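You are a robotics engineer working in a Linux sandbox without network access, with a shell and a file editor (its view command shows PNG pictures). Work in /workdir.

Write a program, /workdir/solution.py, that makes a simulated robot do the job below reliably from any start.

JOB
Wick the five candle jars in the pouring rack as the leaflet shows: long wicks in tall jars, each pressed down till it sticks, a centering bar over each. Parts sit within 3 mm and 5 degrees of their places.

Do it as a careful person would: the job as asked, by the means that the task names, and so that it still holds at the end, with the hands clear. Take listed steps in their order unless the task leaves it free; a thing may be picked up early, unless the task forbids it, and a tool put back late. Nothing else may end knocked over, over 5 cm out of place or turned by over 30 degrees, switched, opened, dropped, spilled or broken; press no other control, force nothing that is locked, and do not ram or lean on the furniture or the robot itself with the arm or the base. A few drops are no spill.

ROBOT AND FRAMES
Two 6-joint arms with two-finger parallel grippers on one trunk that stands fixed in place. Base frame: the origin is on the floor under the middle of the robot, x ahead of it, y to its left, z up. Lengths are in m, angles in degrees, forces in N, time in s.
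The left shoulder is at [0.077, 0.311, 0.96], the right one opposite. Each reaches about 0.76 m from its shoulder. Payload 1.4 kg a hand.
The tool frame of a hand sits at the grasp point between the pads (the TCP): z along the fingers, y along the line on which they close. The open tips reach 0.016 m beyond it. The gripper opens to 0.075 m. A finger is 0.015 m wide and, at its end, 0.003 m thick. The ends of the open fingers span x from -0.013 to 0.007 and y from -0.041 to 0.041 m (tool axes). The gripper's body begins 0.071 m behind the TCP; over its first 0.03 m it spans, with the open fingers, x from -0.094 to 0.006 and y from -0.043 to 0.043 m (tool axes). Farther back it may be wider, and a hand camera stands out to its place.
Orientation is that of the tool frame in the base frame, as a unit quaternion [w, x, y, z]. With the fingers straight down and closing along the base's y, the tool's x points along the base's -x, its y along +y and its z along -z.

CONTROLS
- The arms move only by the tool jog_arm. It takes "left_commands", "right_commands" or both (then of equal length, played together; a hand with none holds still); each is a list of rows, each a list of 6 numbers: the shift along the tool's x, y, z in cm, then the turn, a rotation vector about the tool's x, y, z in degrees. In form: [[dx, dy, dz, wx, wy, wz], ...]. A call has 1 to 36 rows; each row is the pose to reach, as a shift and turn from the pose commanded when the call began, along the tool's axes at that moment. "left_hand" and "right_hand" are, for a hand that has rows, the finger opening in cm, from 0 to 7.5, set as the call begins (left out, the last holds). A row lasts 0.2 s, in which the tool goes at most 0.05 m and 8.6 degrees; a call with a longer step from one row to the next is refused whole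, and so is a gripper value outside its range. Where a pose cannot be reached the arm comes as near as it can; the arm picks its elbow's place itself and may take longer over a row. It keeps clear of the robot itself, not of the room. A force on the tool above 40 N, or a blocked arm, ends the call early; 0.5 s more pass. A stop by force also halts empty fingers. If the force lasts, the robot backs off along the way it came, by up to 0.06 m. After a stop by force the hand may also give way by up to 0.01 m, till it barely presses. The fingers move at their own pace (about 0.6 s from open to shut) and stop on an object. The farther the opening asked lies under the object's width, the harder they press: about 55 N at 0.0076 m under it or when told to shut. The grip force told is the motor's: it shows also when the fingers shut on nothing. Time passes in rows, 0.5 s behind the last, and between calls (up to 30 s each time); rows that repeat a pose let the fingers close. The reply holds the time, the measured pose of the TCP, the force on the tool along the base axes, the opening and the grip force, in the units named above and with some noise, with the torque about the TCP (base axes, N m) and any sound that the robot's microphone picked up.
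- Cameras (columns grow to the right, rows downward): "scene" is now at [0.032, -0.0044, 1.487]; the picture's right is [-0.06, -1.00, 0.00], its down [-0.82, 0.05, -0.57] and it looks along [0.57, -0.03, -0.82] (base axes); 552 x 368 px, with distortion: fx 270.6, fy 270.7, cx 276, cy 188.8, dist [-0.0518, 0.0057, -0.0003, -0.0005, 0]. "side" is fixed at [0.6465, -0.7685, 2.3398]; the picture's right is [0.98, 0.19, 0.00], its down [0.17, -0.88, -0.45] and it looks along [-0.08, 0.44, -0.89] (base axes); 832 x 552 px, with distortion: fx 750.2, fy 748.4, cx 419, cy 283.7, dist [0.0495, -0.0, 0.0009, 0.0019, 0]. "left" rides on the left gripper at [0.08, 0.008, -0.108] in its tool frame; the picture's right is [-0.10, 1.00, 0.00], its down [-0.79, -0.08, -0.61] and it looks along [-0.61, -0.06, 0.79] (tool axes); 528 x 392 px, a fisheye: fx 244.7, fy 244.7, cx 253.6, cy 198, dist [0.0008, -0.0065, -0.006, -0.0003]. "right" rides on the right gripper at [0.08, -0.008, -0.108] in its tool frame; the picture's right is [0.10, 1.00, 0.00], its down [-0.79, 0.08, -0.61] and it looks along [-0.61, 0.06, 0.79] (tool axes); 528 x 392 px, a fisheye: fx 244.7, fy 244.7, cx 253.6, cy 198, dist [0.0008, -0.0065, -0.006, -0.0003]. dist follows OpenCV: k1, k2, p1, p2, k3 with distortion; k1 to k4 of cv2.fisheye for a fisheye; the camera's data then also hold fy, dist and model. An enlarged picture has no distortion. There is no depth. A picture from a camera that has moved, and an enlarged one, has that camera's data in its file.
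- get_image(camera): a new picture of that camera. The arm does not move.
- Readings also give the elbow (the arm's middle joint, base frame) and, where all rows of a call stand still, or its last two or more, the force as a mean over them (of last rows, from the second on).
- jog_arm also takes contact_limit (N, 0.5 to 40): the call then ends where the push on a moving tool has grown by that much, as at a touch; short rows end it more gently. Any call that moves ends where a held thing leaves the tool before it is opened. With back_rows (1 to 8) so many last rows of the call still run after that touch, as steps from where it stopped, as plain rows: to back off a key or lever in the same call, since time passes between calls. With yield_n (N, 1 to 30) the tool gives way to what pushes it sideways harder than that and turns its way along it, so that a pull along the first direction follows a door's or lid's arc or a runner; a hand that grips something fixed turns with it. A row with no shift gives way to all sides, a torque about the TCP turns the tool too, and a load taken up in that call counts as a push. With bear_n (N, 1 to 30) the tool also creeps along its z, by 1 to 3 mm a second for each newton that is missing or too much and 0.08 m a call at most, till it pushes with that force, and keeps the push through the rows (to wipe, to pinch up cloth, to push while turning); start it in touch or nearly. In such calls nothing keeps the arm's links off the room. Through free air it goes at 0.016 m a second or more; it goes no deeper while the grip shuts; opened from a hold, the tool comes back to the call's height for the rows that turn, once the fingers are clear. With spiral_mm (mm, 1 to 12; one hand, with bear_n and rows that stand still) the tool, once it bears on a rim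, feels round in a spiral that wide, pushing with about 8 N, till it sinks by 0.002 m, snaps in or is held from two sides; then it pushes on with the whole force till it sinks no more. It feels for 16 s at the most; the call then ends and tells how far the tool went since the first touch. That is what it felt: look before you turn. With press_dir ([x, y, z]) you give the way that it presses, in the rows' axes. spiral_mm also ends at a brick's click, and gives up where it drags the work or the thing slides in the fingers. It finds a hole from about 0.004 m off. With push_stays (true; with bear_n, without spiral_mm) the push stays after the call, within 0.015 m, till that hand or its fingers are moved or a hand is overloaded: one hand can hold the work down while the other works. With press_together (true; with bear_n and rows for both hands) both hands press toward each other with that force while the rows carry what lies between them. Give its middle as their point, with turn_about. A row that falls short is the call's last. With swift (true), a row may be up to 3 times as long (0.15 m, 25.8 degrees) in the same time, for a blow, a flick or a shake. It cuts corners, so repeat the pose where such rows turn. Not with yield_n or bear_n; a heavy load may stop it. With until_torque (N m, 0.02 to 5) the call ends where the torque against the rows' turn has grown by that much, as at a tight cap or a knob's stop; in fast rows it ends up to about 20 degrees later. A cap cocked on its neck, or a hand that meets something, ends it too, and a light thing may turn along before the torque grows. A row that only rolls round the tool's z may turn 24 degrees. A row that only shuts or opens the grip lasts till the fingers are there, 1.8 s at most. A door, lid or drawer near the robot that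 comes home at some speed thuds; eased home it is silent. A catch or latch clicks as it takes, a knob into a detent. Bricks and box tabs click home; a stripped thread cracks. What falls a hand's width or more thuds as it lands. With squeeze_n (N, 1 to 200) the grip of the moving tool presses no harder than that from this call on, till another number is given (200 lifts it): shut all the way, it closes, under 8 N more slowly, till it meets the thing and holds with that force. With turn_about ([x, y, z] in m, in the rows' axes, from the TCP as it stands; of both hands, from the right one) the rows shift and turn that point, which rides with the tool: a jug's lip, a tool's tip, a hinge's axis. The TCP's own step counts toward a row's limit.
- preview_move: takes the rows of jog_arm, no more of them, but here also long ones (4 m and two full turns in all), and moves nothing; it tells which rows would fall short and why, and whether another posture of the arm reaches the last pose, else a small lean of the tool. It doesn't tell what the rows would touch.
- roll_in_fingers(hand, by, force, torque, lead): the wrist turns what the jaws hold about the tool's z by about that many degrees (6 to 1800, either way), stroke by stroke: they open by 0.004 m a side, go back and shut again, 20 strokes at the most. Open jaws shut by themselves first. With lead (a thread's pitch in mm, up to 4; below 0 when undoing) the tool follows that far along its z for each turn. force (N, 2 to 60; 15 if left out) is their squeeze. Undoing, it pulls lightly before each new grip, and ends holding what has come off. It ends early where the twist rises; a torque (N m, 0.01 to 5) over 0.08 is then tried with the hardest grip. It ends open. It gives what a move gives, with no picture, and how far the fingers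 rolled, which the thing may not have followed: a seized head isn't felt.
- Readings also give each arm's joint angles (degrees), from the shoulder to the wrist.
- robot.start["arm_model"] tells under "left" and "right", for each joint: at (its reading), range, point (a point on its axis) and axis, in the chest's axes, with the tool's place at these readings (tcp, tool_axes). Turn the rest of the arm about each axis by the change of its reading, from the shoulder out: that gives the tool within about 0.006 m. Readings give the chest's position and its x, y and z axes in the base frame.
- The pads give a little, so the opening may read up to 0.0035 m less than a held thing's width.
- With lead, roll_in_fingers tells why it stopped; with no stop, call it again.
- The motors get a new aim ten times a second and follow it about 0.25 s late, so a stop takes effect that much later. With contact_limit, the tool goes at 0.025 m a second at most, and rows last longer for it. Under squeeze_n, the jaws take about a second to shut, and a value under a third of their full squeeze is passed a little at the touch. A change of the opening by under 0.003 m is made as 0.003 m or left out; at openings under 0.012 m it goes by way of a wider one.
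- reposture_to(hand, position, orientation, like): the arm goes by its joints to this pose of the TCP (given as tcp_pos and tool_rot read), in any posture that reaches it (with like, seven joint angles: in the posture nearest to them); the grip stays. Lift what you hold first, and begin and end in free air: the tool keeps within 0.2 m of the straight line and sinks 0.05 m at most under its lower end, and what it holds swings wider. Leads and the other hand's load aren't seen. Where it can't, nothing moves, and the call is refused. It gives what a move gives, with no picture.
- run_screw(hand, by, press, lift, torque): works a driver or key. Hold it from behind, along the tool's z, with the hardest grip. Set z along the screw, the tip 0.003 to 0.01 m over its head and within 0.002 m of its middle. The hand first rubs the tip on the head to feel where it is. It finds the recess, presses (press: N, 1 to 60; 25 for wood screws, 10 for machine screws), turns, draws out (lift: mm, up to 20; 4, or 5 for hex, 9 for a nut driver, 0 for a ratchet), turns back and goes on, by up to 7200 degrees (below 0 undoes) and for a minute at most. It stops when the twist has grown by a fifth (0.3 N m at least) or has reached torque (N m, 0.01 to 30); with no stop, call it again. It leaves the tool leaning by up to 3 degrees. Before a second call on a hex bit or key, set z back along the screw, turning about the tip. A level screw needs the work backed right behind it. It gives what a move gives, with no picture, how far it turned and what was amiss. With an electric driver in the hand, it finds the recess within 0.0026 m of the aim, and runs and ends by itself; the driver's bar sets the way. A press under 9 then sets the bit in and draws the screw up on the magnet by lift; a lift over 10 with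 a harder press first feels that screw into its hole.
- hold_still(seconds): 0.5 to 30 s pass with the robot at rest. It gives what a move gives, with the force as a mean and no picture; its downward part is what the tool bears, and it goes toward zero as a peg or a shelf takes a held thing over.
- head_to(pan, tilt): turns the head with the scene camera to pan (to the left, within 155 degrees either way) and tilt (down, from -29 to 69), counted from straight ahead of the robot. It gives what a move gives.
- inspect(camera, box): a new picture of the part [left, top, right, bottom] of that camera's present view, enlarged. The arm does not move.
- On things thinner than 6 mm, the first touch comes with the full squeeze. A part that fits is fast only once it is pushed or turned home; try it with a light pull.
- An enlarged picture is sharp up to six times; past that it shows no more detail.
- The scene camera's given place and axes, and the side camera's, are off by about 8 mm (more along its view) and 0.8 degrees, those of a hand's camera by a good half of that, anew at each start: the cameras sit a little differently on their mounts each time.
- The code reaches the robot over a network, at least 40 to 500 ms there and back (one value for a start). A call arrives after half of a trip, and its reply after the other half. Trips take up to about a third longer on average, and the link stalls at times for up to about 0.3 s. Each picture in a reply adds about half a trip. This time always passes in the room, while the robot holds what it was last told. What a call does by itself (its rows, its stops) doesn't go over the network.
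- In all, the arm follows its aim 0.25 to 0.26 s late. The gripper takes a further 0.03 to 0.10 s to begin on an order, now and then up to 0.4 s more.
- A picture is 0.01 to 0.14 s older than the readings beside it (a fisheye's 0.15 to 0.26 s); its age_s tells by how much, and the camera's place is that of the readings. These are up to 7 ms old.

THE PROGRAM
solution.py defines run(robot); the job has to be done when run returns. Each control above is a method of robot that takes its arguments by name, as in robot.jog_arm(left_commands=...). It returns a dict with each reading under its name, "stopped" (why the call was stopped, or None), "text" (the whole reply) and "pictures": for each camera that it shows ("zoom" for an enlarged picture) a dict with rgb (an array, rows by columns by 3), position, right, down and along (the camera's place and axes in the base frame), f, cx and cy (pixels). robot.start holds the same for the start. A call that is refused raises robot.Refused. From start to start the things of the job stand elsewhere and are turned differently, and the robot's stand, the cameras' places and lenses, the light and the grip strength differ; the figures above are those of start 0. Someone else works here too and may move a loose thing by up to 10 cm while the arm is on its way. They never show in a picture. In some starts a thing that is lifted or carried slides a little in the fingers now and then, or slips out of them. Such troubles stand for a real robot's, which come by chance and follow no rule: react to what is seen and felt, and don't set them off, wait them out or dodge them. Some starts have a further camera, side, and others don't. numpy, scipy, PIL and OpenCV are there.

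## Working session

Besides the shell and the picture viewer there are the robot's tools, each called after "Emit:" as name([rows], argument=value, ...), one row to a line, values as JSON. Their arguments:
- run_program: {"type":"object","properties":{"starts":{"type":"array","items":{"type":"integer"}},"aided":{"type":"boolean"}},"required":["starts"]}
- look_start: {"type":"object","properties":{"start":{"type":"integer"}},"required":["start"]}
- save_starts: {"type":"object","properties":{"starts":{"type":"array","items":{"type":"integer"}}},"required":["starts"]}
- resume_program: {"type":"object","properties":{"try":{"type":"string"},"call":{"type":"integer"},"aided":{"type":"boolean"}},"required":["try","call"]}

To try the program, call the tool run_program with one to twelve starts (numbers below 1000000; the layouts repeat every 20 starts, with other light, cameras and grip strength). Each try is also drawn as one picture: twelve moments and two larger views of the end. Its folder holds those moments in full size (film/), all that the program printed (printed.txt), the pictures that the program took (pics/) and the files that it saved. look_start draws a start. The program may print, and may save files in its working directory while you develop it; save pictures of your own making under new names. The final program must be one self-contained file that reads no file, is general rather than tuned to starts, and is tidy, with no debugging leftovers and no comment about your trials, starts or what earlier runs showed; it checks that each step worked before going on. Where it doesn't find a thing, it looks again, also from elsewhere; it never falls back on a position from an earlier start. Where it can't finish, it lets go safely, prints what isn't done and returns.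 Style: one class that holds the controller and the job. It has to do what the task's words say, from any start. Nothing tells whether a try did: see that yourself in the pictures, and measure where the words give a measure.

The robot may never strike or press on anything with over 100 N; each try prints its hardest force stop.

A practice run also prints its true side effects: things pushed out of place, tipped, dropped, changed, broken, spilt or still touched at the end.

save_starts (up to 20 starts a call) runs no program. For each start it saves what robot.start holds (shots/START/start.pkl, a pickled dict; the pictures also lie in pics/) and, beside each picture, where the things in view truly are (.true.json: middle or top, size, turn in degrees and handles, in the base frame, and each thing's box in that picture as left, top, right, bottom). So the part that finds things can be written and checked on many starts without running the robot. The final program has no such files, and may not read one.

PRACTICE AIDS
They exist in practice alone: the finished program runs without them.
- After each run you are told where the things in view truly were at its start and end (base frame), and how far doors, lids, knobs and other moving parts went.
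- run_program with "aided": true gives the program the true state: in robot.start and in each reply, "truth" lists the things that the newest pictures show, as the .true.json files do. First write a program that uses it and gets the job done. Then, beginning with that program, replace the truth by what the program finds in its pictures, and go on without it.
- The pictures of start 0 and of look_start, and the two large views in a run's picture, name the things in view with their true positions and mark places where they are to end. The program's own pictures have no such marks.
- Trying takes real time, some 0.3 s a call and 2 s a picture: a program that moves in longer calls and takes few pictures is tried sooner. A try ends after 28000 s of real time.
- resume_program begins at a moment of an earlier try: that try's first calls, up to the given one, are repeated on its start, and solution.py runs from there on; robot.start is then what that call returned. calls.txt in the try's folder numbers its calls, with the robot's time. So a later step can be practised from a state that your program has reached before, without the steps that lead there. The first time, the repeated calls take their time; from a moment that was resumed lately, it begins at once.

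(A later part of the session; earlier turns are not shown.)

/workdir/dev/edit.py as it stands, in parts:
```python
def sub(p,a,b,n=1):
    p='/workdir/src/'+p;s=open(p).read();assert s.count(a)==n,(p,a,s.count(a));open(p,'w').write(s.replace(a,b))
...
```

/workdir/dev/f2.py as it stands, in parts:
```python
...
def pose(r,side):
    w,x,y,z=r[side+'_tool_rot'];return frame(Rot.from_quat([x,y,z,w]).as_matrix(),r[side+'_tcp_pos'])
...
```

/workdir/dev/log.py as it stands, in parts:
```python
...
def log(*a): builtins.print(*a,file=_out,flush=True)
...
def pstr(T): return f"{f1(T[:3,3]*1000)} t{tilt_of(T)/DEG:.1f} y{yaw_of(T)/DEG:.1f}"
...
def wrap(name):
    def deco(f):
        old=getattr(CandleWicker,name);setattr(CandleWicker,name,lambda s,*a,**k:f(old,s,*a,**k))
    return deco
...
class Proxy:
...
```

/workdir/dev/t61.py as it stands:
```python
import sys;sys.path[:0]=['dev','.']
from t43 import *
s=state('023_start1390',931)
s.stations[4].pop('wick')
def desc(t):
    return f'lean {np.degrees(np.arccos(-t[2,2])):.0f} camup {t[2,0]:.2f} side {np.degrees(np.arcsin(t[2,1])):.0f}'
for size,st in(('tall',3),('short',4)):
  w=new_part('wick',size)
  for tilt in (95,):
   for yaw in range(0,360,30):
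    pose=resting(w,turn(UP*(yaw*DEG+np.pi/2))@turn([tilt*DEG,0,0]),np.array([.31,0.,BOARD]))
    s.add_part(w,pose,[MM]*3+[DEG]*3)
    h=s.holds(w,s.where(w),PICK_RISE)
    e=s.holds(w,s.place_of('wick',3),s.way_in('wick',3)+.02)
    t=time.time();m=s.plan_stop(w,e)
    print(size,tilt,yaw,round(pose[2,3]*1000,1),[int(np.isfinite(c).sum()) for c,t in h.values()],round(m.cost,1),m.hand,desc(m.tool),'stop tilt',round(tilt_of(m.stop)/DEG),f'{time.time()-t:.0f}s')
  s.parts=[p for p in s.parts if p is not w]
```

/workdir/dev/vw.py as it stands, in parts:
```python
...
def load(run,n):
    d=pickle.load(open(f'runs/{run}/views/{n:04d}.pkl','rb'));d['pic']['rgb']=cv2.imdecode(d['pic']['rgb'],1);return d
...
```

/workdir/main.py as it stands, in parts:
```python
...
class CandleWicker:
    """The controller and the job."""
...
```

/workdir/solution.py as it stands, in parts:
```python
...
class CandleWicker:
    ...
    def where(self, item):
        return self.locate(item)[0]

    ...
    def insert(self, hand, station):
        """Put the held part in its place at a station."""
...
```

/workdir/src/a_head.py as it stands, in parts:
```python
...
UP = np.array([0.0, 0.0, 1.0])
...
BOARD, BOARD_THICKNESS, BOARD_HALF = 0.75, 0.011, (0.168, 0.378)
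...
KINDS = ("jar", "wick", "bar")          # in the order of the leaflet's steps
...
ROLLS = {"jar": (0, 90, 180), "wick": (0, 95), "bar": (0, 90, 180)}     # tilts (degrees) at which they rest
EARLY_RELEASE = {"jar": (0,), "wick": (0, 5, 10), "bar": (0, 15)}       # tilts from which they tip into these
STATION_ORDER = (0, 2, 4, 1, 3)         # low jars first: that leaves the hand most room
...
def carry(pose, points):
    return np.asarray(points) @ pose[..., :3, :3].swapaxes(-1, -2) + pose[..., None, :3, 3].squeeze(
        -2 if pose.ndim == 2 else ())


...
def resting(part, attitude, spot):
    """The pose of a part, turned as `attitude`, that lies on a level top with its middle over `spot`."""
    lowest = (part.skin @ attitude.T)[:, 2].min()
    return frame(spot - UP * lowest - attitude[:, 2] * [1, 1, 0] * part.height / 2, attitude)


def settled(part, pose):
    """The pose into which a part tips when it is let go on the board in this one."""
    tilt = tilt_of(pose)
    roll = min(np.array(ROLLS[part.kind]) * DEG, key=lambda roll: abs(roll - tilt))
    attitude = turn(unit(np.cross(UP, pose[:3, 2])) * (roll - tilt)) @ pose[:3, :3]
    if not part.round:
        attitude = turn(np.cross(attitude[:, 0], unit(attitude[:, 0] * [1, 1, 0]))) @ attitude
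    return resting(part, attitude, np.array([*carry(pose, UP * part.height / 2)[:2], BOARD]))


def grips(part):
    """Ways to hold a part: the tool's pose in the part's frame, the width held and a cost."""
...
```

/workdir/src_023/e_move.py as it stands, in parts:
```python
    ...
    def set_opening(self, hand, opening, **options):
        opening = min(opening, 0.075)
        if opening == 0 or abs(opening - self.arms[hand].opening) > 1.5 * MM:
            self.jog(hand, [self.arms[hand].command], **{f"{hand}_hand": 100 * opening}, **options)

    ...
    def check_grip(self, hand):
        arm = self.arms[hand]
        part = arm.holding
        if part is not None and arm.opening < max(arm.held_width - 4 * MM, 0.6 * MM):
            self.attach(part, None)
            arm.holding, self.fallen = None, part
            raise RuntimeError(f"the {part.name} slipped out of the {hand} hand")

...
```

```bash
cat /tmp/bash_jobs.1000/03bad0dd492b/stdout /tmp/bash_jobs.1000/03bad0dd492b/stderr
```

```text
(no output)
```

```bash
cat /tmp/bash_jobs.1000/03bad0dd492b/stdout /tmp/bash_jobs.1000/03bad0dd492b/stderr; ps aux | grep t61 | head
```

```text
agent    16099  0.0  0.0   4320  2692 ?        S    00:21   0:00 grep t61
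```

```bash
kill -- -$(cat /tmp/bash_jobs.1000/03bad0dd492b/pid); cd /workdir; export OMP_NUM_THREADS=1; sed -i 's/range(0,360,30)/(49,200)/' dev/t61.py; timeout 400 python -u dev/t61.py; sed -n '/^def symmetries/,/^def attitudes/p' src/a_head.py
```

```text
tall 95 49 758.3 [0, 0, 0, 12, 0, 0, 0, 5] 13.5 left lean 0 camup -0.00 side -0 stop tilt 95 73s
tall 95 200 758.3 [0, 0, 0, 13, 0, 0, 0, 3] 8.0 left lean 30 camup 0.50 side -0 stop tilt 10 64s
short 95 49 758.3 [0, 0, 0, 11, 0, 0, 0, 4] 14.4 left lean 0 camup -0.00 side 0 stop tilt 95 64s
short 95 200 758.3 [0, 0, 0, 13, 0, 0, 0, 4] 10.1 left lean 30 camup 0.50 side -0 stop tilt 10 61s
def symmetries(part):
    """Turns about a part's axis that leave it looking the same."""
    count = 2 if part.kind == "bar" else 24
    return np.array([level_frame((0, 0, 0), 2 * np.pi * k / count) for k in range(count)])


def nearest_spin(part, pose):
    """The turn about its axis, of those that leave a part looking the same, that is nearest to a pose's."""
    yaw = yaw_of(pose)
    return level_frame((0, 0, 0), yaw if part.round else np.pi * round(yaw / np.pi))


def attitudes(kind, fallen):
```

```bash
cd /workdir; cat dev/h6.py; cat dev/mk.sh; sed -n 1,222p src/f_find.py
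```

```text
_done=set()
@wrap('fill')
def _(old,s,kind,station):
    R=s.where(s.rack)
    plain=min(np.linalg.norm(R[:2,3]-p) for p in([.495,-.08],[.445,-.08]))<.02
    if kind=='jar' and station in(4,3) and station not in _done and not plain:
        seed=int(abs(s.robot.start['left_tcp_pos'][0])*1e4);rng=np.random.default_rng(seed+station)
        part=s.spares(kind,station)[0];here=s.holds(part,s.where(part),PICK_RISE)
        stops=s.laid_down(part,turn([np.pi/2,0,0]))
        for i in rng.permutation(len(stops)):
            mv=s.best_move(part,here,s.holds(part,stops[i],PICK_RISE))
            if mv.cost<8:
                log('INJECT lay',part.name,pstr(stops[i]))
                if s.pick(mv):
                    _done.add(station);s.lift(mv.hand);s.put_down(mv.hand,stops[i]);log('INJECT laid, axis',f1(s.where(part)[:3,2]))
                    if (seed+station)%2:log('INJECT flip');part.pose=part.pose@frame(UP*part.height,turn([np.pi,0,0]))
                    else:log('INJECT lose');s.lose(part)
                return
        _done.add(station);log('INJECT none')
    return old(s,kind,station)
#!/bin/bash
# builds main.py from src; solution.py = main.py + optional dev hook
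cd /workdir; cat src/[a-z]_*.py > main.py; if [ -n "$1" ]; then cat main.py "$@" > solution.py; fi
if [ -n "$1" ]; then python3 dev/names.py solution.py; fi

    # ------------------------------------------------------------ finding

    def look_over(self, hand, middle, half, distances):
        """A picture of a patch of the bench, from a side from which it wasn't seen before."""
        arm = self.arms[hand]
        patch = middle + np.array(list(itertools.product(*[np.linspace(-h, h, 5) for h in half], (0, 0.07))))
        tools = self.vantages(hand, middle + UP * 0.02, distances, (0, 10, 20, 30), height=0.15)
        if not len(tools):
            return None
        cameras, tips = tools @ arm.mount, project(arm.lens, arm.mount, np.zeros(3))
        pixels = np.array([project(arm.lens, camera, patch) for camera in cameras])
        shown = (np.abs(pixels - [arm.lens["cx"], arm.lens["cy"]]) < LENS_FIELD).all(2) & (pixels[..., 1] < tips[1])
        shown &= ~hidden_by_stand(cameras[:, None, :3, 3], patch)
        sights = middle - cameras[:, :3, 3]
        distance, sights, novelty = np.linalg.norm(sights, axis=1), unit(sights), 0.7
        for spot, sight in self.looked_at:
            if np.linalg.norm(spot - middle) < 0.06:
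                novelty = np.minimum(novelty, np.linalg.norm(sights - sight, axis=1))
        joints = self.joints_for(hand, np.r_[tools, self.where(hand)[None]])[0]
        scores = (4 * shown.mean(1) + 3 * novelty - 2 * distance - np.abs(np.arccos(-sights[:, 2]) - 28 * DEG)
                  - 0.1 * np.abs(joints[:-1] - joints[-1]).max(1) - self.along_wicks(cameras[:, :2, 3], middle[:2]))
        best = self.travel_to_best(hand, tools, scores)
        if best is None:
            return None
        self.looked_at.append((middle, sights[best]))
        self.set_opening(hand, 0.075)
        return self.look(hand, patch)

    def along_wicks(self, eyes, middle):
        """Which eyes are in line with two loose wicks near a spot, so that these cover one another."""
        spots = [self.where(part)[:2, 3] for part in self.loose_parts() if part.kind == "wick"]
        pairs = itertools.combinations([spot for spot in spots if np.linalg.norm(spot - middle) < 0.25], 2)
        return np.any([np.abs((eyes - a) @ unit((b - a)[::-1] * [1, -1])) < 0.06 for a, b in pairs], axis=0)

    def hands_for(self, point):
        """Both hands, the nearer one first."""
        return HANDS if point[1] > 0 else HANDS[::-1]

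    def scan(self, view, camera, part, pose, shifts, shrink):
        """How well a part's outline and colour fit as it is shifted over the bench, and its share in view."""
        seen = self.seen_edges(view, camera, part, pose, None)
        if len(seen.points) < 15:
            return np.zeros(len(shifts)), 0
        every, swatch = 1 + len(seen.points) // (60 if part.grips else 150), swatch_of(part, pose)
        points, count = np.vstack([swatch, seen.points[::every]]), len(swatch)
        moves = self.pixel_slopes(view, camera, pose, points)[:, :, :2].astype(np.float32)
        pixels = project(view.picture, camera, points)[:, None].astype(np.float32) + shifts @ moves.swapaxes(1, 2)
        colour = 0.3 + 0.7 * (off_colour(view, part, pose, pixels[:count]) == 0).mean(0)
        return colour * outline_scores(view, pixels[count:], seen.normals[::every], shrink), seen.share

    def likely_poses(self, view, part, poses, shifts, shrink, count, allowed=lambda spots: 1):
        """The best-fitting of the given poses, each shifted over the bench; none close to a better one."""
        camera, found, chosen = self.camera(view.hand)[0], [], []
        for pose in poses:
            scores, share = self.scan(view, camera, part, pose, shifts, shrink)
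            middles = carry(pose, UP * part.height / 2) + np.pad(shifts, ((0, 0), (0, 1)))
            scores *= min(1, share + 0.3) * allowed(middles)
            for _ in range(3):
                best = scores.argmax()
                found.append((scores[best], middles[best], shifted(pose, [*shifts[best], 0])))
                scores[np.abs(shifts - shifts[best]).max(1) < 0.02] = 0
        for score, middle, pose in sorted(found, key=lambda option: -option[0]):
            if score > 0.12 and all(np.linalg.norm(middle - other) > 0.015 for other, _ in chosen):
                chosen.append((middle, pose))
                if len(chosen) == count:
                    break
        return [pose for _, pose in chosen]

    def spot_rack(self, hand, middle):
        """Look for the rack round a point of the bench and enter it. Tells whether it was found."""
        view = self.look_over(hand, middle, (0.16, 0.32), (0.42, 0.46, 0.5))
        if view is None:
            return False
        rack, camera = self.rack or new_part("rack"), self.camera(hand)[0]
        poses = [level_frame(middle + [*shift, height], yaw * DEG) for shift in square_grid(0.12, 0.12)
                 for height in (-0.02, 0, 0.02) for yaw in range(0, 180, 3)]
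        spread = np.diag(np.repeat([0.012, 2.5 * DEG], 3) ** 2)

        def best_fit(guesses):
            fits = [self.match(view, camera, rack, pose, spread, self.screens(but=rack)) for pose in guesses]
            return max(filter(None, fits), key=lambda fit: fit.quality * min(1, fit.share + 0.3), default=None)

        shrink = int(np.clip(view.picture["f"] / 60, 2, 4))
        fit = best_fit(self.likely_poses(view, rack, poses, square_grid(0.06, 0.005), shrink, 5))
        if fit is not None:     # the rings all look alike: try it shifted by whole rings as well
            fit = best_fit(fit.pose @ frame(ring_seat(index)) for index in range(5))
        if fit is not None:
            view = self.look(hand, carry(fit.pose, rack.skin))
            fit = best_fit(fit.pose @ frame(UP * height) for height in (-0.01, 0, 0.01))
        if fit is None or fit.quality < FAIR_FIT - 0.03 * sum(map(bool, self.stations)):
            return False
        if self.rack is not None and fit.pose[:3, 0] @ self.where(rack)[:3, 0] < 0:
            fit.pose = fit.pose @ level_frame((0, 0, 0), np.pi)
        self.add_part(rack, level_frame([*fit.pose[:2, 3], BOARD], yaw_of(fit.pose)),
                      [0.05, 0.05, 0.2 * MM, 0.1 * DEG, 0.1 * DEG, 0.2])
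        self.absorb(hand, rack, fit)
        self.rack = rack
        return True

    def find_rack(self):
        """Look for the rack where it was last, or else straight ahead, and to both sides of that."""
        middle = np.array([0.52, 0, BOARD]) if self.rack is None else self.where(self.rack)[:3, 3]
        tries = itertools.product((0, -0.1, 0.1), HANDS[::-1])
        if not any(self.spot_rack(hand, middle + [-0.4 * abs(aside), aside, 0]) for aside, hand in tries):
            raise RuntimeError("the rack was not found")

    def study_rack(self, hand, count):
        """Look at the rack from widely differing postures, to learn the arm's errors."""
        arm, visited, missed = self.arms[hand], [], 0
        for number in range(count):
            seats = sorted(carry(self.where(self.rack), [ring_seat(index) for index in range(5)]),
                           key=lambda seat: np.linalg.norm(seat - arm.points[0]))
            tools = self.vantages(hand, seats[1 + number % 2], (0.3, 0.36), (-10, 5, 20, 35), height=0.17)
            joints = self.joints_for(hand, tools)[0] * [2, 1, 1, 1.5, 2, 0.6]
            if visited:
                scores = np.min([np.linalg.norm(joints - old, axis=1) for old in visited], axis=0)
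            else:
                scores = -np.abs(joints[:, 4:]).sum(1) - tools[:, 2, 2]
            best = self.travel_to_best(hand, tools, scores)
            if best is not None:
                visited.append(joints[best])
                missed = 0 if self.observe(hand, [self.rack])[0] else missed + 1
                if missed > 1:
                    self.find_rack()

    def find_board(self):
        """Find the board under the rack, from its edges in the pictures of both hands."""
        board, views = self.board or new_part("board"), []
        middle = np.array([*self.where(self.rack)[:2, 3], BOARD]) - [0.06, 0, 0]
        for hand, side in (("left", 1), ("right", -1)):
            view = self.look_over(hand, middle + [0, side * 0.24, 0], (0.22, 0.22), (0.42, 0.46, 0.5))
            if view is not None:
                views.append((view, self.camera(hand)[0]))
        shifts, best = square_grid(0.02, 0.002), (0.28, None)
        for shift, yaw in itertools.product(square_grid(0.12, 0.04), np.arange(-3, 3.1, 0.5) * DEG):
            pose = level_frame(middle + [*shift, 0], yaw)
            scores = sum(np.multiply(*self.scan(view, camera, board, pose, shifts, 2)) for view, camera in views)
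            best = max(best, (np.max(scores), shifted(pose, [*shifts[np.argmax(scores)], 0])),
                       key=lambda option: option[0])
        if best[1] is None:
            return False
        self.add_part(board, best[1], [2 * MM, 2 * MM, 0.1 * MM, 0.05 * DEG, 0.05 * DEG, 0.5 * DEG])
        self.board = board
        return True

    def edge_gap(self, points):
        """How far points lie inside the board's edge (below 0: outside)."""
        return (BOARD_HALF - np.abs(carry(inverse(self.where(self.board)), points)[..., :2])).min(-1)

    def claim_edges(self, view, parts):
        """Mark the edges of known parts in a view, so that they don't count for another part."""
        camera = self.camera(view.hand)[0]
        for part in parts:
            seen = self.seen_edges(view, camera, part, self.where(part), self.screens(but=part))
            along = seen.normals[:, ::-1] * [1, -1] * view.picture["f"] / 100
            ends = np.stack([seen.pixels - along, seen.pixels + along], axis=1)
            cv2.polylines(view.free, list(np.round(ends).astype(np.int32)), False, 0, 3)
        view.maps = {}

    def fit_guess(self, view, model, pose, propped):
        """Fit a part near a guessed pose. Unless `propped`, it lies flat or on the board's edge."""
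        camera, middle = self.camera(view.hand)[0], carry(pose, UP * model.height / 2)
        gap, sight = self.edge_gap(middle), unit(middle - camera[:3, 3])
        askew, flat = 8 * DEG < tilt_of(pose) < 60 * DEG, abs(gap) > 0.04 and not propped
        if flat and askew:
            return None
        foot = TABLE if gap < -0.01 or (askew and gap < 0.04) else BOARD - 0.004 * (gap < 0.01)
        pose = shifted(pose, sight / sight[2] * (foot + 0.012 * propped - carry(pose, model.skin)[:, 2].min()))
        spread = np.diag([2.5 * MM, 2.5 * MM, 1.2 * MM, 0.7 * DEG, 0.7 * DEG, 4 * DEG] if flat else
                         [4 * MM] * 3 + [6 * DEG] * 3) ** 2
        spread[:3, :3] += propped * np.outer(sight, sight) * 0.02 ** 2
        return self.match(view, camera, model, pose, spread, self.screens())

    def guesses(self, view, model, middle, effort):
        """Fits of a model in a view of the bench round `middle`.

        From an effort of 1 on it may have fallen over, from 2 on it may lie on other things.
        """
        thin = model.kind == "wick"
        margin = 0.04 * effort if thin else 0.1 + 0.06 * effort
        back = self.where(self.board)[0, 3] + BOARD_HALF[0] + 0.06 * (not thin) + 0.02 * effort
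        front = STAND_FRONT + (0.035 if thin else 0.015)

        def allowed(spots):
            return (self.edge_gap(spots) > -margin) & (spots[:, 0] > front) & (spots[:, 0] < back)

        fits = []
        for roll, yaws in attitudes(model.kind, effort > 0):
            poses = [resting(model, turn(UP * yaw * DEG) @ turn([roll * DEG, 0, 0]), middle + [*shift, 0])
                     for yaw in yaws for shift in square_grid(0.11, 0.11)]
            shrink = {"jar": 3, "bar": 2, "wick": 2 if roll else 1}[model.kind]
            shifts = square_grid(0.055, (1 + shrink) * 0.6 * MM)
            fits += [self.fit_guess(view, model, pose, effort > 1)
                     for pose in self.likely_poses(view, model, poses, shifts, shrink, 4 if roll else 7, allowed)]
        return list(filter(None, fits))

    def find_parts(self, view, models, middle, effort):
        """Enter the new parts that a view shows, each after a closer look."""
        hand, camera = view.hand, self.camera(view.hand)[0]
        self.claim_edges(view, self.parts)
        fits = sum((self.guesses(view, model, middle, effort) for model in models), [])
        for _ in range(12):
            fits = sorted((fit for fit in fits if merit(view, fit) > (0.34 if fit.part.kind == "jar" else 0.42)),
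                          key=lambda fit: -merit(view, fit))
            if not fits:
                break
            sights = unit(np.array([carry(fit.pose, fit.part.swatch).mean(0) for fit in fits]) - camera[:3, 3])
            same = np.linalg.norm(sights - sights[0], axis=1) < 3 * DEG
            rivals = [(fit, model) for fit in list(itertools.compress(fits, same))[:6]
                      for model in (self.models["wick"] if fit.part.kind == "wick" else [fit.part])]
            fits = list(itertools.compress(fits, ~same))
            close = self.look(hand, np.vstack([carry(fit.pose, model.skin) for fit, model in rivals]))
            self.claim_edges(close, self.parts)
            closer = [self.refine(close, self.camera(hand)[0], model, fit.pose, fit.expected, fit.spread, 7,
                                  self.screens()) for fit, model in rivals]
            closer += [self.fit_guess(close, model, fit.pose, False) for fit, model in rivals if model.kind == "jar"]
            best = max((fit for fit in closer if fit and merit(close, fit) > 0.45),
                       key=lambda fit: evidence(close, fit), default=None)
            if best is not None and merit(close, best) > 0.52:
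                self.claim_edges(view, [self.enter(hand, best, merit(close, best))])
```

```bash
cd /workdir; export OMP_NUM_THREADS=1; python - <<'E'
import sys;sys.path.insert(0,'dev')
from edit import *
sub('a_head.py','"wick": (0, 5, 10)','"wick": (0, 10)')
sub('a_head.py','''    return resting(part, attitude, np.array([*carry(pose, UP * part.height / 2)[:2], BOARD]))
''','''    pivot = part.skin[(part.skin @ pose[2, :3]).argmin()]
    middle = carry(pose, pivot) + attitude @ (UP * part.height / 2 - pivot)
    return resting(part, attitude, np.array([*middle[:2], BOARD]))
''')
E
cat dev/res.sh; cat dev/resume.py 2>/dev/null; bash dev/res.sh 023_start1390 931; tail -20 solution.py; sed -n 256,359p src/f_find.py
```

```text
#!/bin/bash
# dev/res.sh RUN CALL [hooks]: solution.py that resumes from a checkpoint
cd /workdir; R=$1; C=$2; shift; shift
cat > /tmp/res_hook.py <<EOT
def run(robot):
    import shutil;shutil.copy('/workdir/runs/$R/start.pkl','start.pkl')
    s,_=restore(robot,'/workdir/runs/$R/ck/$C.pkl');s.resumed=True;go(s)
EOT
bash dev/mk.sh dev/log.py /tmp/res_hook.py "$@"
    except Exception: log('CRASH',traceback.format_exc());builtins.print(traceback.format_exc())
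    _flush();arms_report(s);log('END',dict(s.failures),f'[{time.time()-_t0:.0f}s t{s.reply["clock"]:.0f} calls {s.robot.n}]',{k:round(v) for k,v in s.robot.spent.items()},'cpu',round(time.process_time()))
def run(robot):
    pickle.dump(robot.start,open('start.pkl','wb'));go(CandleWicker(Proxy(robot)))
@wrap('find_in_hand')
def _(old,s,hand):
    p=s.arms[hand].holding;T=s.where(p);r=old(s,hand);log('  FIND_IN_HAND',p.name,r,f1(twist_between(T,s.where(p))/np.repeat([MM,DEG],3)));return r
@wrap('reconsider')
def _(old,s,view,part):
    a=part.name,pstr(s.where(part));rec=[];m=s.match
    def mm(*x):
        f=m(*x);rec.append(f);return f
    s.match=mm
    try:old(s,view,part)
    finally:del s.match
    b=part.name,pstr(s.where(part));log('      reconsider',*a,[f and f'{evidence(view,f):.0f}/{f.quality:.2f}' for f in rec])
    if a!=b:log('  CHANGED',*a,'->',*b)
def run(robot):
    import shutil;shutil.copy('/workdir/runs/023_start1390/start.pkl','start.pkl')
    s,_=restore(robot,'/workdir/runs/023_start1390/ck/931.pkl');s.resumed=True;go(s)
            self.forget(part)

    def check_way_up(self, part):
        """If a part is a jar, look along its axis to see at which end it is open."""
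        middle, axis = carry(self.where(part), UP * part.height / 2), self.where(part)[:3, 2]
        views = ((0.22, 0.28), range(-38, 11, 8)) if abs(axis[2]) > 0.8 else ((0.28, 0.36), range(20, 69, 4))
        for hand in self.hands_for(middle) if part.kind == "jar" else ():
            tools = self.vantages(hand, middle, *views, height=0.11)
            sights = unit(middle - (tools @ self.arms[hand].mount)[:, :3, 3])
            tools = tools[np.abs(sights @ axis) > np.cos(27 * DEG)]
            joints = self.joints_for(hand, np.r_[tools, self.where(hand)[None]])[0]
            if self.travel_to_best(hand, tools, -np.abs(joints[:-1] - joints[-1]).max(1)) is not None:
                self.reconsider(self.close_up(hand, part), part)
                return

    def verify_finds(self):
        for part in self.loose_parts():
            if not part.sure:
                self.verify(part)

    def forget(self, part):
        self.parts = [known for known in self.parts if known is not part]

    def lose(self, part):
        """Forget a part that is not where it was, and note where to look for it."""
        self.leads.append(np.array([*self.where(part)[:2, 3], BOARD]))
        self.forget(part)

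    def loose_parts(self):
        return [part for part in self.parts if part.kind in KINDS and part.parent is None]

    def shortage(self):
        """How many parts of each name the job takes that are neither known nor given up."""
        needed = Counter(name_of(kind, size) for kind in KINDS for size in LEAFLET_ORDER)
        return needed - Counter(part.name for part in self.parts) - self.given_up

    def lacking(self):
        """The models of the parts that have to be looked for."""
        return [model for kind in KINDS for model in self.models[kind] if self.shortage()[model.name]]

    def tiles(self):
        """The middles of patches that cover the board and its surroundings, right side first."""
        spots = [(-1, -3), (1, -3), (1, -1), (-1, -1), (-1, 1), (1, 1), (1, 3), (-1, 3)]
        return list(carry(self.where(self.board), [(0.115 * x, 0.11 * y, 0) for x, y in spots]))

    def search_patch(self, middle, models, effort):
        """Check on the known parts in a patch of the bench, and enter new ones."""
        views = (self.look_over(hand, middle, (0.15, 0.15), (0.36, 0.42)) for hand in self.hands_for(middle))
        view = next(filter(None, views), None)
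        if view is None:
            return
        self.track(view, self.rack, ())
        for part in self.loose_parts():
            inside = np.linalg.norm(self.where(part)[:3, 3] - middle) < 0.22
            found = self.track(view, part, ()) if inside else None
            if found is False and self.observe(view.hand, [part])[0] is False:
                self.lose(part)
            elif found and effort and part.kind == "wick" and any(model.kind == "wick" for model in models):
                self.reconsider(self.close_up(view.hand, part), part)
        self.find_parts(view, models, middle, effort)

    def search(self):
        """Look for what is missing: round its last place first, then everywhere, from ever new sides."""
        self.verify_finds()
        for effort in (1, 1, 2) if self.leads else (0, 1, 1, 2):
            places = self.leads[-3:] + sorted(self.tiles(), key=lambda tile: min(
                (np.linalg.norm(tile - lead) for lead in self.leads), default=0))
            for middle in places:
                if self.lacking():
                    self.search_patch(middle, self.lacking(), effort)
                    self.verify_finds()
        for model in self.lacking():
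            print(f"a {model.name} was not found")
        self.given_up += self.shortage()
        self.leads = []

    def confirm(self, parts, times):
        """Look at some parts from new sides; tell for each whether it is there.

        It goes on till each has been found that many times, four looks at the most.
        """
        middle, votes = self.where(parts[-1])[:3, 3], np.zeros(len(parts))
        for hand in self.hands_for(middle) * 2:
            view = self.look_over(hand, middle, (0.045, 0.045), (0.3, 0.36))
            if view is not None:
                votes += [{True: 1, None: 0, False: -0.6}[self.track(view, part)] for part in parts]
            if votes.min() >= times:
                break
        return votes > 0

    def survey(self):
        """Find the rack, learn the arms' errors on it, and find the board and the parts."""
        for hand in HANDS:
            if not self.calibrate_camera(hand):
                self.park(hand)
                self.calibrate_camera(hand)
        self.park("left")
        self.find_rack()
        for hand in HANDS[::-1]:
            self.study_rack(hand, 6)
        if not any(self.find_board() for _ in range(3)):
            raise RuntimeError("the board was not found")
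        for middle in self.tiles():
            self.search_patch(middle, sum(self.models.values(), []), 0)
```

```bash
cd /workdir; grep -n "def restore" -A14 dev/log.py
```

```text
98:def restore(robot,path):
99-    d,extra,n=pickle.load(open(path,'rb'));s=CandleWicker(robot);s.__dict__.update(d);s.robot=Proxy(robot);s.robot.n=n;return s,extra
100-@wrap('put_right')
101-def _(old,s):
102-    checkpoint(s,str(s.robot.n))
103-    if sum(s.failures.values())>DEV_FAILS or time.time()-_t0>DEV_TIME:raise KeyError('dev cap')
104-    return old(s)
105-@wrap('survey')
106-def _(old,s):
107-    if getattr(s,'resumed',False):return
108-    old(s);arms_report(s)
109-    for p in s.parts:log(p.name,pstr(s.where(p)),getattr(p,"sure",""))
110-    checkpoint(s,'survey')
111-@wrap('search_patch')
112-def _(old,s,middle,models,effort):
```

Emit:
resume_program(try="023_start1390", call=931)

```text
start 1390: the program crashed; ended at 1676 s after 0 calls; force stops 0; side effects: none; picture: runs/024_start1390/film.png
truly, at the start (base frame, m): pouring rack middle [0.445, -0.03, 0.76], turned -90.0 degrees; short candle jar middle [0.52, 0.273, 0.775], turned -4.0 degrees; centering bar middle [0.509, -0.351, 0.757], turned 116.0 degrees; tall candle jar middle [0.454, 0.374, 0.778], turned 43.0 degrees; centering bar middle [0.46, -0.268, 0.757], turned -135.0 degrees; short candle jar middle [0.208, 0.188, 0.77], turned -103.0 degrees; centering bar middle [0.37, -0.32, 0.757], turned -90.0 degrees; tall candle jar middle [0.247, 0.068, 0.783], turned 81.0 degrees; centering bar middle [0.263, -0.326, 0.756], turned -163.0 degrees; short candle jar middle [0.236, 0.347, 0.774], turned -15.0 degrees; centering bar middle [0.378, 0.12, 0.757], turned 79.0 degrees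; short wick middle [0.305, 0.12, 0.787], turned -90.0 degrees; long wick middle [0.305, -0.045, 0.796], turned -90.0 degrees; short wick middle [0.305, 0.065, 0.787], turned -90.0 degrees; long wick middle [0.305, -0.1, 0.796], turned -90.0 degrees; short wick middle [0.305, 0.01, 0.787], turned -90.0 degrees
truly, at the end (base frame, m): pouring rack middle [0.445, -0.03, 0.76], turned -90.0 degrees; short candle jar middle [0.445, -0.186, 0.782], turned -25.0 degrees; centering bar middle [0.509, -0.351, 0.757], turned 116.0 degrees; tall candle jar middle [0.444, -0.109, 0.791], turned -89.0 degrees; centering bar middle [0.46, -0.268, 0.757], turned -135.0 degrees; short candle jar middle [0.444, 0.126, 0.782], turned -68.0 degrees; centering bar middle [0.37, -0.32, 0.757], turned -90.0 degrees; tall candle jar middle [0.444, 0.049, 0.791], turned 164.0 degrees; centering bar middle [0.263, -0.326, 0.756], turned -163.0 degrees; short candle jar middle [0.444, -0.03, 0.782], turned -93.0 degrees; centering bar middle [0.378, 0.12, 0.757], turned 79.0 degrees; short wick middle [0.444, 0.126, 0.8], turned -110.0 degrees; long wick middle [0.331, 0.002, 0.755], turned 130.0 degrees; short wick middle [0.444, -0.03, 0.8], turned 20.0 degrees; long wick middle [0.444, -0.109, 0.809], turned -94.0 degrees; short wick middle [0.445, -0.186, 0.8], turned -49.0 degrees
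Traceback (most recent call last):
  File "solution.py", line 2534, in run
    s,_=restore(robot,'/workdir/runs/023_start1390/ck/931.pkl');s.resumed=True;go(s)
        ~~~~~~~^^^^^^^^^^^^^^^^^^^^^^^^^^^^^^^^^^^^^^^^^^^^^^^^
  File "solution.py", line 2484, in restore
    d,extra,n=pickle.load(open(path,'rb'));s=CandleWicker(robot);s.__dict__.update(d);s.robot=Proxy(robot);s.robot.n=n;return s,extra
                                             ~~~~~~~~~~~~^^^^^^^
  File "solution.py", line 772, in __init__
    arm.lens = robot.start["pictures"][hand]
               ~~~~~~~~~~~~~~~~~~~~~~~^^^^^^
KeyError: 'left'
```

```bash
cd /workdir; python - <<'E'
s=open('dev/log.py').read()
a="s=CandleWicker(robot);s.__dict__.update(d);s.robot=Proxy(robot);s.robot.n=n;return s,extra"
b="""s=CandleWicker(SimpleNamespace(start=pickle.load(open('start.pkl','rb'))));models=s.models;s.__dict__.update(d);s.models=models;s.robot=Proxy(robot);s.robot.n=n
    for p in s.parts:p.grips=grips(p) if p.kind in KINDS else []
    return s,extra"""
assert a in s;open('dev/log.py','w').write(s.replace(a,b))
E
bash dev/res.sh 023_start1390 931
```

```text
(no output)
```

Emit:
resume_program(try="023_start1390", call=931)

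```text
start 1390: the program ran to its end; ended at 2359 s after 416 calls; force stops 0; side effects: none; picture: runs/025_start1390/film.png
truly, at the start (base frame, m): pouring rack middle [0.445, -0.03, 0.76], turned -90.0 degrees; short candle jar middle [0.52, 0.273, 0.775], turned -4.0 degrees; centering bar middle [0.509, -0.351, 0.757], turned 116.0 degrees; tall candle jar middle [0.454, 0.374, 0.778], turned 43.0 degrees; centering bar middle [0.46, -0.268, 0.757], turned -135.0 degrees; short candle jar middle [0.208, 0.188, 0.77], turned -103.0 degrees; centering bar middle [0.37, -0.32, 0.757], turned -90.0 degrees; tall candle jar middle [0.247, 0.068, 0.783], turned 81.0 degrees; centering bar middle [0.263, -0.326, 0.756], turned -163.0 degrees; short candle jar middle [0.236, 0.347, 0.774], turned -15.0 degrees; centering bar middle [0.378, 0.12, 0.757], turned 79.0 degrees; short wick middle [0.305, 0.12, 0.787], turned -90.0 degrees; long wick middle [0.305, -0.045, 0.796], turned -90.0 degrees; short wick middle [0.305, 0.065, 0.787], turned -90.0 degrees; long wick middle [0.305, -0.1, 0.796], turned -90.0 degrees; short wick middle [0.305, 0.01, 0.787], turned -90.0 degrees
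truly, at the end (base frame, m): pouring rack middle [0.445, -0.03, 0.76], turned -90.0 degrees; short candle jar middle [0.445, -0.186, 0.782], turned -25.0 degrees; centering bar middle [0.443, 0.126, 0.808], turned -180.0 degrees; tall candle jar middle [0.444, -0.109, 0.791], turned -89.0 degrees; centering bar middle [0.444, -0.108, 0.826], turned 0.0 degrees; short candle jar middle [0.444, 0.126, 0.782], turned -68.0 degrees; centering bar middle [0.446, -0.186, 0.808], turned -180.0 degrees; tall candle jar middle [0.445, 0.049, 0.791], turned 165.0 degrees; centering bar middle [0.444, 0.049, 0.826], turned 0.0 degrees; short candle jar middle [0.444, -0.03, 0.782], turned -93.0 degrees; centering bar middle [0.444, -0.03, 0.808], turned 0.0 degrees; short wick middle [0.444, 0.126, 0.8], turned -111.0 degrees; long wick middle [0.445, 0.049, 0.809], turned -150.0 degrees; short wick middle [0.444, -0.03, 0.8], turned 20.0 degrees; long wick middle [0.444, -0.109, 0.809], turned -94.0 degrees; short wick middle [0.445, -0.186, 0.8], turned -49.0 degrees
the tall wick is in place at ring 4
the bar is in place at ring 1
the bar is in place at ring 3
the bar is in place at ring 5
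the bar is in place at ring 2
the bar is in place at ring 4
All five jars are wicked and have their bars.
```

```bash
cd /workdir; grep -v "^    jog\|^      err\|BEAR_DOWN" runs/025_start1390/out.txt | cut -c1-200 | head -120
```

```text
CHECKPOINT 931 call 931
  SEARCH_PATCH (292.2 -32.0 750.0) ['tall wick'] 1 [1s]
  TRAVEL right (248.4 -90.9 1060.8) head60 lean-10 side0 [1s t1675]
    view 1 right f334 grain 0.035 call 933
  look_over right (292.2 -32.0 750.0) 
      rack: True q0.81/s1/v0.42 d (0.0 0.0 -0.0) (0.0 0.0 0.0) now (436.5 -29.8 749.8) t0.1 y89.5
      bar: True q0.76/s0/v1.00 d (-0.0 -0.0 -0.0) (-0.0 0.0 -0.0) now (371.8 121.0 749.8) t0.1 y78.1
    view 2 right f1373 grain 0.017 call 934
    ENTER tall wick 0.73 (292.5 -31.1 758.3) t95.1 y48.8
    view 3 right f1140 grain 0.021 call 935
  VERIFY tall wick [12s t1679]
  TRAVEL right (207.9 -22.5 932.0) head-0 lean-30 side0 [12s t1679]
    view 4 right f693 grain 0.021 call 937
  look_over right (292.5 -31.1 750.0) 
      tall wick: True q0.76/s7/v1.00 d (0.0 0.1 0.1) (0.1 -0.1 -0.1) now (292.5 -31.0 758.4) t95.0 y48.8
    view 5 right f1326 grain 0.016 call 938
      reconsider tall wick (292.5 -31.0 758.4) t95.0 y48.8 ['52/0.83', '45/0.80']
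  CHECK_WAY_UP tall wick [17s t1689]
CHECKPOINT 938 call 938
FILL wick 3 [17s t1689]
  PLAN left tall wick at (292.5 -31.0 758.3) t95.0 y48.8 cost 13.5 width 3 tool (315.4 -4.9 768.9) head-131 lean0 side0 stop (292.3 -81.1 758.3) t95.0 y-157.5 35s
  PICK  [53s t1689]
  TRAVEL left (315.4 -4.9 813.9) head-131 lean0 side0 [70s t1721]
  PARK right [70s t1721]
    view 6 left f863 grain 0.009 call 942
      reconsider tall wick (292.5 -31.0 758.3) t95.0 y48.8 ['55/0.88', '44/0.84']
      tall wick: True q0.82/s3/v0.89 d (-0.1 -0.1 0.1) (0.0 -0.0 -0.0) now (292.4 -31.1 758.4) t95.0 y48.8
    view 7 left f783 grain 0.009 call 944
      tall wick: True q0.81/s1/v0.92 d (-0.0 -0.0 0.0) (0.0 -0.0 -0.0) now (292.4 -31.2 758.5) t95.0 y48.8
    view 8 left f726 grain 0.011 call 947
      tall wick: True q0.81/s3/v0.90 d (0.0 0.0 -0.0) (0.0 -0.0 0.0) now (292.4 -31.1 758.4) t95.0 y48.8
  -> pick True
  LIFT left [83s t1738]
    view 9 left f723 grain 0.010 call 951
      tall wick: None q0.93/s1/v0.37 d (0.0 0.0 0.0) (0.0 0.0 -0.0) now (290.6 -25.3 779.5) t94.8 y41.9
  PUT_DOWN left (292.3 -81.1 758.3) t95.0 y-157.5 [88s t1739]
  BRING tall wick rise 21.2 0.0200 [88s t1739]
  TRAVEL left (278.7 -49.3 788.5) head-67 lean-0 side0 [88s t1739]
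    view 10 left f723 grain 0.012 call 953
      tall wick: None q0.93/s1/v0.37 d (0.0 0.0 0.0) (-0.0 0.0 0.0) now (291.7 -80.6 780.6) t95.3 y112.8
  SINK tall wick rise 20.0 0.0080 0.0060 0.0020 [93s t1744]
  -> sink True risen 7.3
  SINK tall wick rise 4.8 -0.0150 0.0040 [98s t1748]
  -> sink False risen -0.3
  RELEASE left [112s t1754]
  BACK_OFF left [117s t1756]
    view 11 left f848 grain 0.011 call 965
      tall wick: True q0.86/s2/v0.94 d (-0.6 1.1 0.9) (-1.2 -0.5 -0.1) now (291.2 -79.3 758.8) t96.1 y112.1
  PLAN right tall wick at (291.2 -79.3 758.4) t95.0 y112.0 cost 8.1 width 3 tool (276.0 -42.4 767.5) head112 lean30 side0 stop (274.8 -46.8 751.4) t10.0 y180.0 31s
  PICK  [150s t1757]
  TRAVEL right (276.0 -42.3 812.5) head112 lean30 side0 [169s t1790]
  PARK left [169s t1790]
    view 12 right f973 grain 0.026 call 970
      reconsider tall wick (291.2 -79.3 758.4) t95.0 y112.0 ['51/0.79', '44/0.78']
      tall wick: True q0.79/s2/v1.00 d (-0.5 -0.1 0.1) (0.0 0.0 0.1) now (290.6 -79.4 758.5) t95.0 y112.0
    view 13 right f853 grain 0.028 call 973
      tall wick: True q0.75/s2/v1.00 q0.77/s0/v1.00 d (-0.1 0.0 0.0) (0.0 0.0 -0.0) now (290.5 -79.4 758.5) t95.0 y112.0
    view 14 right f753 grain 0.029 call 976
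      tall wick: True q0.69/s2/v1.00 q0.74/s2/v1.00 d (0.1 -0.0 -0.0) (-0.0 -0.0 -0.0) now (290.6 -79.4 758.4) t95.0 y112.0
  -> pick True
  LIFT right [188s t1810]
    view 15 right f748 grain 0.027 call 980
      tall wick: True q0.81/s2/v0.54 d (-0.0 -0.6 0.1) (-1.1 -0.4 0.4) now (289.0 -83.0 781.9) t96.5 y109.3
  PUT_DOWN right (274.8 -46.8 751.4) t10.0 y180.0 [193s t1812]
  BRING tall wick rise 30.5 0.0200 [193s t1812]
  TRAVEL right (274.8 -53.5 812.2) head90 lean-56 side0 [193s t1812]
    view 16 right f758 grain 0.038 call 984
      tall wick: True q0.75/s1/v0.54 d (-0.0 -0.1 0.0) (-0.1 -0.0 0.0) now (276.5 -46.3 775.8) t10.0 y-90.2
  SINK tall wick rise 20.0 0.0080 0.0060 0.0020 [204s t1819]
  -> sink True risen 7.4
  SINK tall wick rise 6.5 -0.0150 0.0040 [208s t1823]
  -> sink False risen -4.4
    slid 3.4
  RELEASE right [226s t1830]
  BACK_OFF right [232s t1832]
    view 17 right f641 grain 0.025 call 997
      tall wick: True q0.88/s1/v1.00 d (-0.1 -2.8 -1.1) (1.4 0.0 -0.0) now (274.7 -43.5 748.9) t1.4 y-89.5
  PLAN left tall wick at (274.7 -43.8 749.8) t0.0 y-89.5 cost 0.2 width 3 tool (273.6 -45.9 836.6) head60 lean15 side0  0s
  PICK  [238s t1834]
  TRAVEL left (273.6 -45.9 881.6) head60 lean15 side0 [238s t1834]
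  PARK right [238s t1834]
    view 18 left f1538 grain 0.008 call 1002
      reconsider tall wick (274.7 -43.8 749.8) t0.0 y-89.5 ['66/0.91', '55/0.88']
      tall wick: True q0.90/s0/v1.00 d (-0.1 -0.0 -0.0) (0.0 0.0 0.0) now (274.7 -43.8 749.8) t0.0 y-89.5
    view 19 left f1552 grain 0.008 call 1005
      tall wick: True q0.94/s1/v1.00 d (0.1 0.0 0.0) (-0.0 -0.0 -0.0) now (274.8 -43.8 749.8) t0.0 y-89.5
    view 20 left f1568 grain 0.010 call 1007
      tall wick: True q0.96/s0/v1.00 d (-0.0 0.0 -0.0) (0.0 0.0 0.0) now (274.7 -43.8 749.8) t0.0 y-89.5
  -> pick True
  INSERT left 3 [257s t1856]
  LIFT left [257s t1856]
    view 21 left f1568 grain 0.009 call 1011
      tall wick: True q0.97/s1/v0.46 d (-0.3 -0.9 -0.2) (-0.4 0.4 0.0) now (273.6 -42.6 770.1) t0.9 y-89.6
  BRING tall wick rise -13.9 0.0780 [262s t1858]
  TRAVEL left (437.0 46.9 928.0) head75 lean14 side0 [262s t1858]
    view 22 left f1285 grain 0.017 call 1015
      tall jar: True q0.86/s2/v0.94 d (0.1 0.1 0.0) (-0.0 0.1 -0.0) now (437.7 49.8 757.7) t0.1 y119.5
      tall wick: True q0.90/s3/v0.47 d (-0.0 -0.0 0.2) (0.1 -0.1 0.0) now (439.7 50.1 845.4) t0.3 y-75.5
  POST_WATCH tall wick rise 78.0 0.0600 [271s t1864]
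    view 23 right f813 grain 0.034 call 1018
      tall jar: True q0.74/s2/v0.72 d (0.0 0.1 0.0) (0.0 0.0 0.0) now (437.7 49.9 757.7) t0.1 y119.5
      tall wick: True q0.73/s7/v0.78 q0.73/s1/v0.78 d (-0.1 0.2 0.6) (0.7 -0.4 0.0) now (438.0 49.5 845.4) t0.8 y-75.4
    view 24 left f1312 grain 0.017 call 1019
      tall jar: True q0.88/s1/v0.89 d (-0.0 0.0 0.0) (-0.0 0.0 0.0) now (437.7 49.9 757.7) t0.1 y119.5
      tall wick: True q0.88/s3/v0.47 d (0.0 -0.1 -0.0) (-0.0 0.0 0.0) now (439.5 50.3 845.7) t0.8 y-75.5
  SEAT_PART tall wick rise 78.0 3 0.0030 0 [283s t1872]
  SINK tall wick rise 78.0 0.0100 0.0100 0.0015 [283s t1872]
  -> sink True risen 10.3
    view 25 right f1173 grain 0.030 call 1028
      tall jar: True q0.75/s4/v0.70 d (-0.0 -0.0 0.0) (0.1 0.0 0.0) now (437.7 49.9 757.7) t0.1 y119.5
      tall wick: None q0.83/s0/v0.14 d (0.0 0.0 0.0) (-0.0 -0.0 -0.0) now (438.1 50.0 774.1) t0.3 y-75.5
    view 26 left f1309 grain 0.017 call 1029
      tall jar: True q0.89/s1/v0.87 d (0.0 0.0 -0.0) (-0.0 0.0 -0.0) now (437.7 49.9 757.7) t0.1 y119.5
      tall wick: True q0.92/s2/v0.47 d (0.0 -0.0 0.0) (-0.0 0.1 -0.0) now (439.2 50.2 773.8) t0.3 y-75.6
  SINK tall wick rise 6.1 -0.0000 0.0040 0.0012 [300s t1886]
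  -> sink True risen 0.1
  PRESS_HOME tall wick rise -6.0 [311s t1891]
       TEXT heard: snap
  -> press_home None risen -0.9
  -> seat_part True risen -0.9
```

```bash
cd /workdir; cat runs/01[5-9]_*/printed.txt runs/02[0-3]_*/printed.txt | grep -v "is in place\|All five" | sed 's/left\|right/H/g; s/ring [0-9]/ring N/g' | cut -c1-70 | sort | uniq -c | sort -rn | head -40; ls -d runs/01[5-9]_* runs/02[0-3]_* | wc -l
```

```text
     13 the bar is not where it was
     12 the short jar is not where it was
     11 the tall wick doesn't go into its place
      9 the H hand doesn't get to its place
      8 no hand can bring a tall jar to its place
      8 no hand can bring a short jar to its place
      7 no wick got to ring N
      7 no hand can bring a tall wick to its place
      7 no hand can bring a bar to its place
      6 the tall jar is not where it was
      5 the tall jar slipped out of the H hand
      5 the tall jar doesn't sit well
      5 the short jar slipped out of the H hand
      4 the tall jar is not as it should be
      4 the short jar doesn't sit well
      4 the bar can't be put down as it is held
      4 no bar got to ring N
      4 a tall wick was not found
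      3 the tall jar at ring N is out of place
      3 the fingers missed the short jar
      3 Not done: wick at ring N, bar at ring N
      3 Not done: jar at ring N, wick at ring N, bar at ring N
      2 the tall wick is not as it should be
      2 the short jar is not as it should be
      2                                                                       
      1 there is no free way for the H hand
      1 the tall wick can't be put down as it is held
      1 the tall wick at ring N is out of place
      1 the tall jar doesn't go into its place
      1 the short jar doesn't go into its place
      1 the bar doesn't sit well
      1 the bar doesn't go into its place
      1 the bar at ring N is out of place
      1 the H arm was stopped: stopped in row 1 (H hand): the force on the too
      1 no jar got to ring N
      1 a tall jar was not found
      1 a short wick was not found
      1 Traceback (most recent call last):
      1 Not done: jar at ring N, wick at ring N, wick at ring N, bar at ring N
      1 Not done: bar at ring N
101
```

```bash
cd /workdir; grep -n "DEV_TIME\s*=\|DEV_FAILS\s*=" dev/log.py; grep -n "def travel(" -A36 src/e_move.py; cat > dev/h7.py <<'E'

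DEV_TIME=5600
_drop={'armed':None,'done':set()}
def _seed(s):return int(abs(s.robot.start['left_tcp_pos'][0])*1e4)+int(abs(s.robot.start['right_tcp_pos'][1])*1e4)
@wrap('insert')
def _(old,s,hand,station):
    p=s.arms[hand].holding;R=s.where(s.rack)
    plain=np.linalg.norm(R[:2,3]-[.495,-.08])<.02
    pick=((0,2,4)[_seed(s)%3],(1,3)[_seed(s)%2])
    if p.kind=='jar' and station in pick and station not in _drop['done'] and not plain:
        _drop['done'].add(station);_drop['armed']=(hand,station)
    try:return old(s,hand,station)
    finally:_drop['armed']=None
@wrap('run_legs')
def _(old,s,hand,legs):
    if _drop['armed'] and _drop['armed'][0]==hand and s.arms[hand].holding is not None:
        station=_drop['armed'][1];_drop['armed']=None;rng=np.random.default_rng(_seed(s)+station)
        follow=s.follow
        def f(h,commands):
            if len(commands)<8:return follow(h,commands)
            k=int(len(commands)*rng.uniform(.1,.85))+1;follow(h,commands[:k]);log('INJECT drop',s.arms[h].holding.name,pstr(s.where(s.arms[h].holding)))
            s.set_opening(h,.062);s.set_opening(h,0);s.check_grip(h);log('INJECT still held')
        s.follow=f
        try:return old(s,hand,legs)
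        finally:del s.follow
    return old(s,hand,legs)
E
bash dev/mk.sh dev/log.py dev/h7.py; python -c "import ast;ast.parse(open('solution.py').read())"; grep -n "^def wrap" -A10 dev/log.py
```

```text
6:DEV_FAILS,DEV_TIME=12,9000
190:    def travel(self, hand, goal):
191-        """Go to a tool pose by a free way. The other arm is parked if that crosses its own way home."""
192-        other, legs = OTHER[hand], self.plan_path(hand, goal)
193-        theirs = waypoints(self.way_home(other), self.where(other))
194-        if legs and self.gap_to_other_arm(hand, waypoints(legs, shifted(goal, -UP * PICK_RISE)), theirs).min() < 0.02:
195-            self.park(other)
196-            legs = self.plan_path(hand, goal)
197-        self.run_legs(hand, legs)
198-
199-    def travel_to_best(self, hand, tools, scores):
200-        """Go to the best of some tool poses that has a free way to it. Returns its index, or None."""
201-        for index in np.argsort(-scores)[:8]:
202-            if self.plan_path(hand, tools[index]):
203-                self.travel(hand, tools[index])
204-                return index
205-        return None
206-
207-    def run_legs(self, hand, legs):
208-        arm = self.arms[hand]
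209-        if not legs:
210-            raise RuntimeError(f"there is no free way for the {hand} hand")
211-        for leg in legs:
212-            if any(extent(twist_between(self.where(hand), leg[-1])) > (5 * MM, 1.5 * DEG)):
213-                self.recall_command(hand)
214-                commands = [arm.command]
215-                for tool in leg[2:-1:3] + leg[-1:]:
216-                    commands += between(commands[-1], self.command_for(hand, tool),
217-                                        0.03 if arm.holding else 0.042, 7.5 * DEG)
218-                arm.trim = np.zeros(6)
219-                self.follow(hand, commands[1:] + commands[-1:])
220-        self.recall_command(hand)
221-
222-    def recall_command(self, hand):
223-        """The robot never tells its command; in free air, that is off the readings by friction alone."""
224-        arm = self.arms[hand]
225-        drift = twist_between(arm.command, self.command_for(hand, self.where(hand)))
226-        friction = np.r_[capped(drift[:3], 7 * MM), capped(drift[3:], 0.9 * DEG)]
20:def wrap(name):
21-    def deco(f):
22-        old=getattr(CandleWicker,name);setattr(CandleWicker,name,lambda s,*a,**k:f(old,s,*a,**k))
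23-    return deco
24-def snap(s):
25-    return dict(state=s.state.copy(),cov=s.covariance.astype(np.float32),parts=[(p.kind,p.size,p.pose,(p.parent if p.parent is None or isinstance(p.parent,str) else ([i for i,q in enumerate(s.parts) if q is p.parent]+[None])[0]),p.states,False,p.play) for p in s.parts],arms={h:(a.reading,a.opening) for h,a in s.arms.items()})
26-@wrap('new_view')
27-def _(old,s,hand,picture):
28-    _flush();v=old(s,hand,picture);_n[1]+=1;v.n=_n[1];v.snap=snap(s);_cur[0]=v;log(f"    view {v.n} {hand} f{picture['f']:.0f} grain {v.grain:.3f} call {s.robot.n}");return v
29-@wrap('track')
30-def _(old,s,view,part,*a,**k):
```

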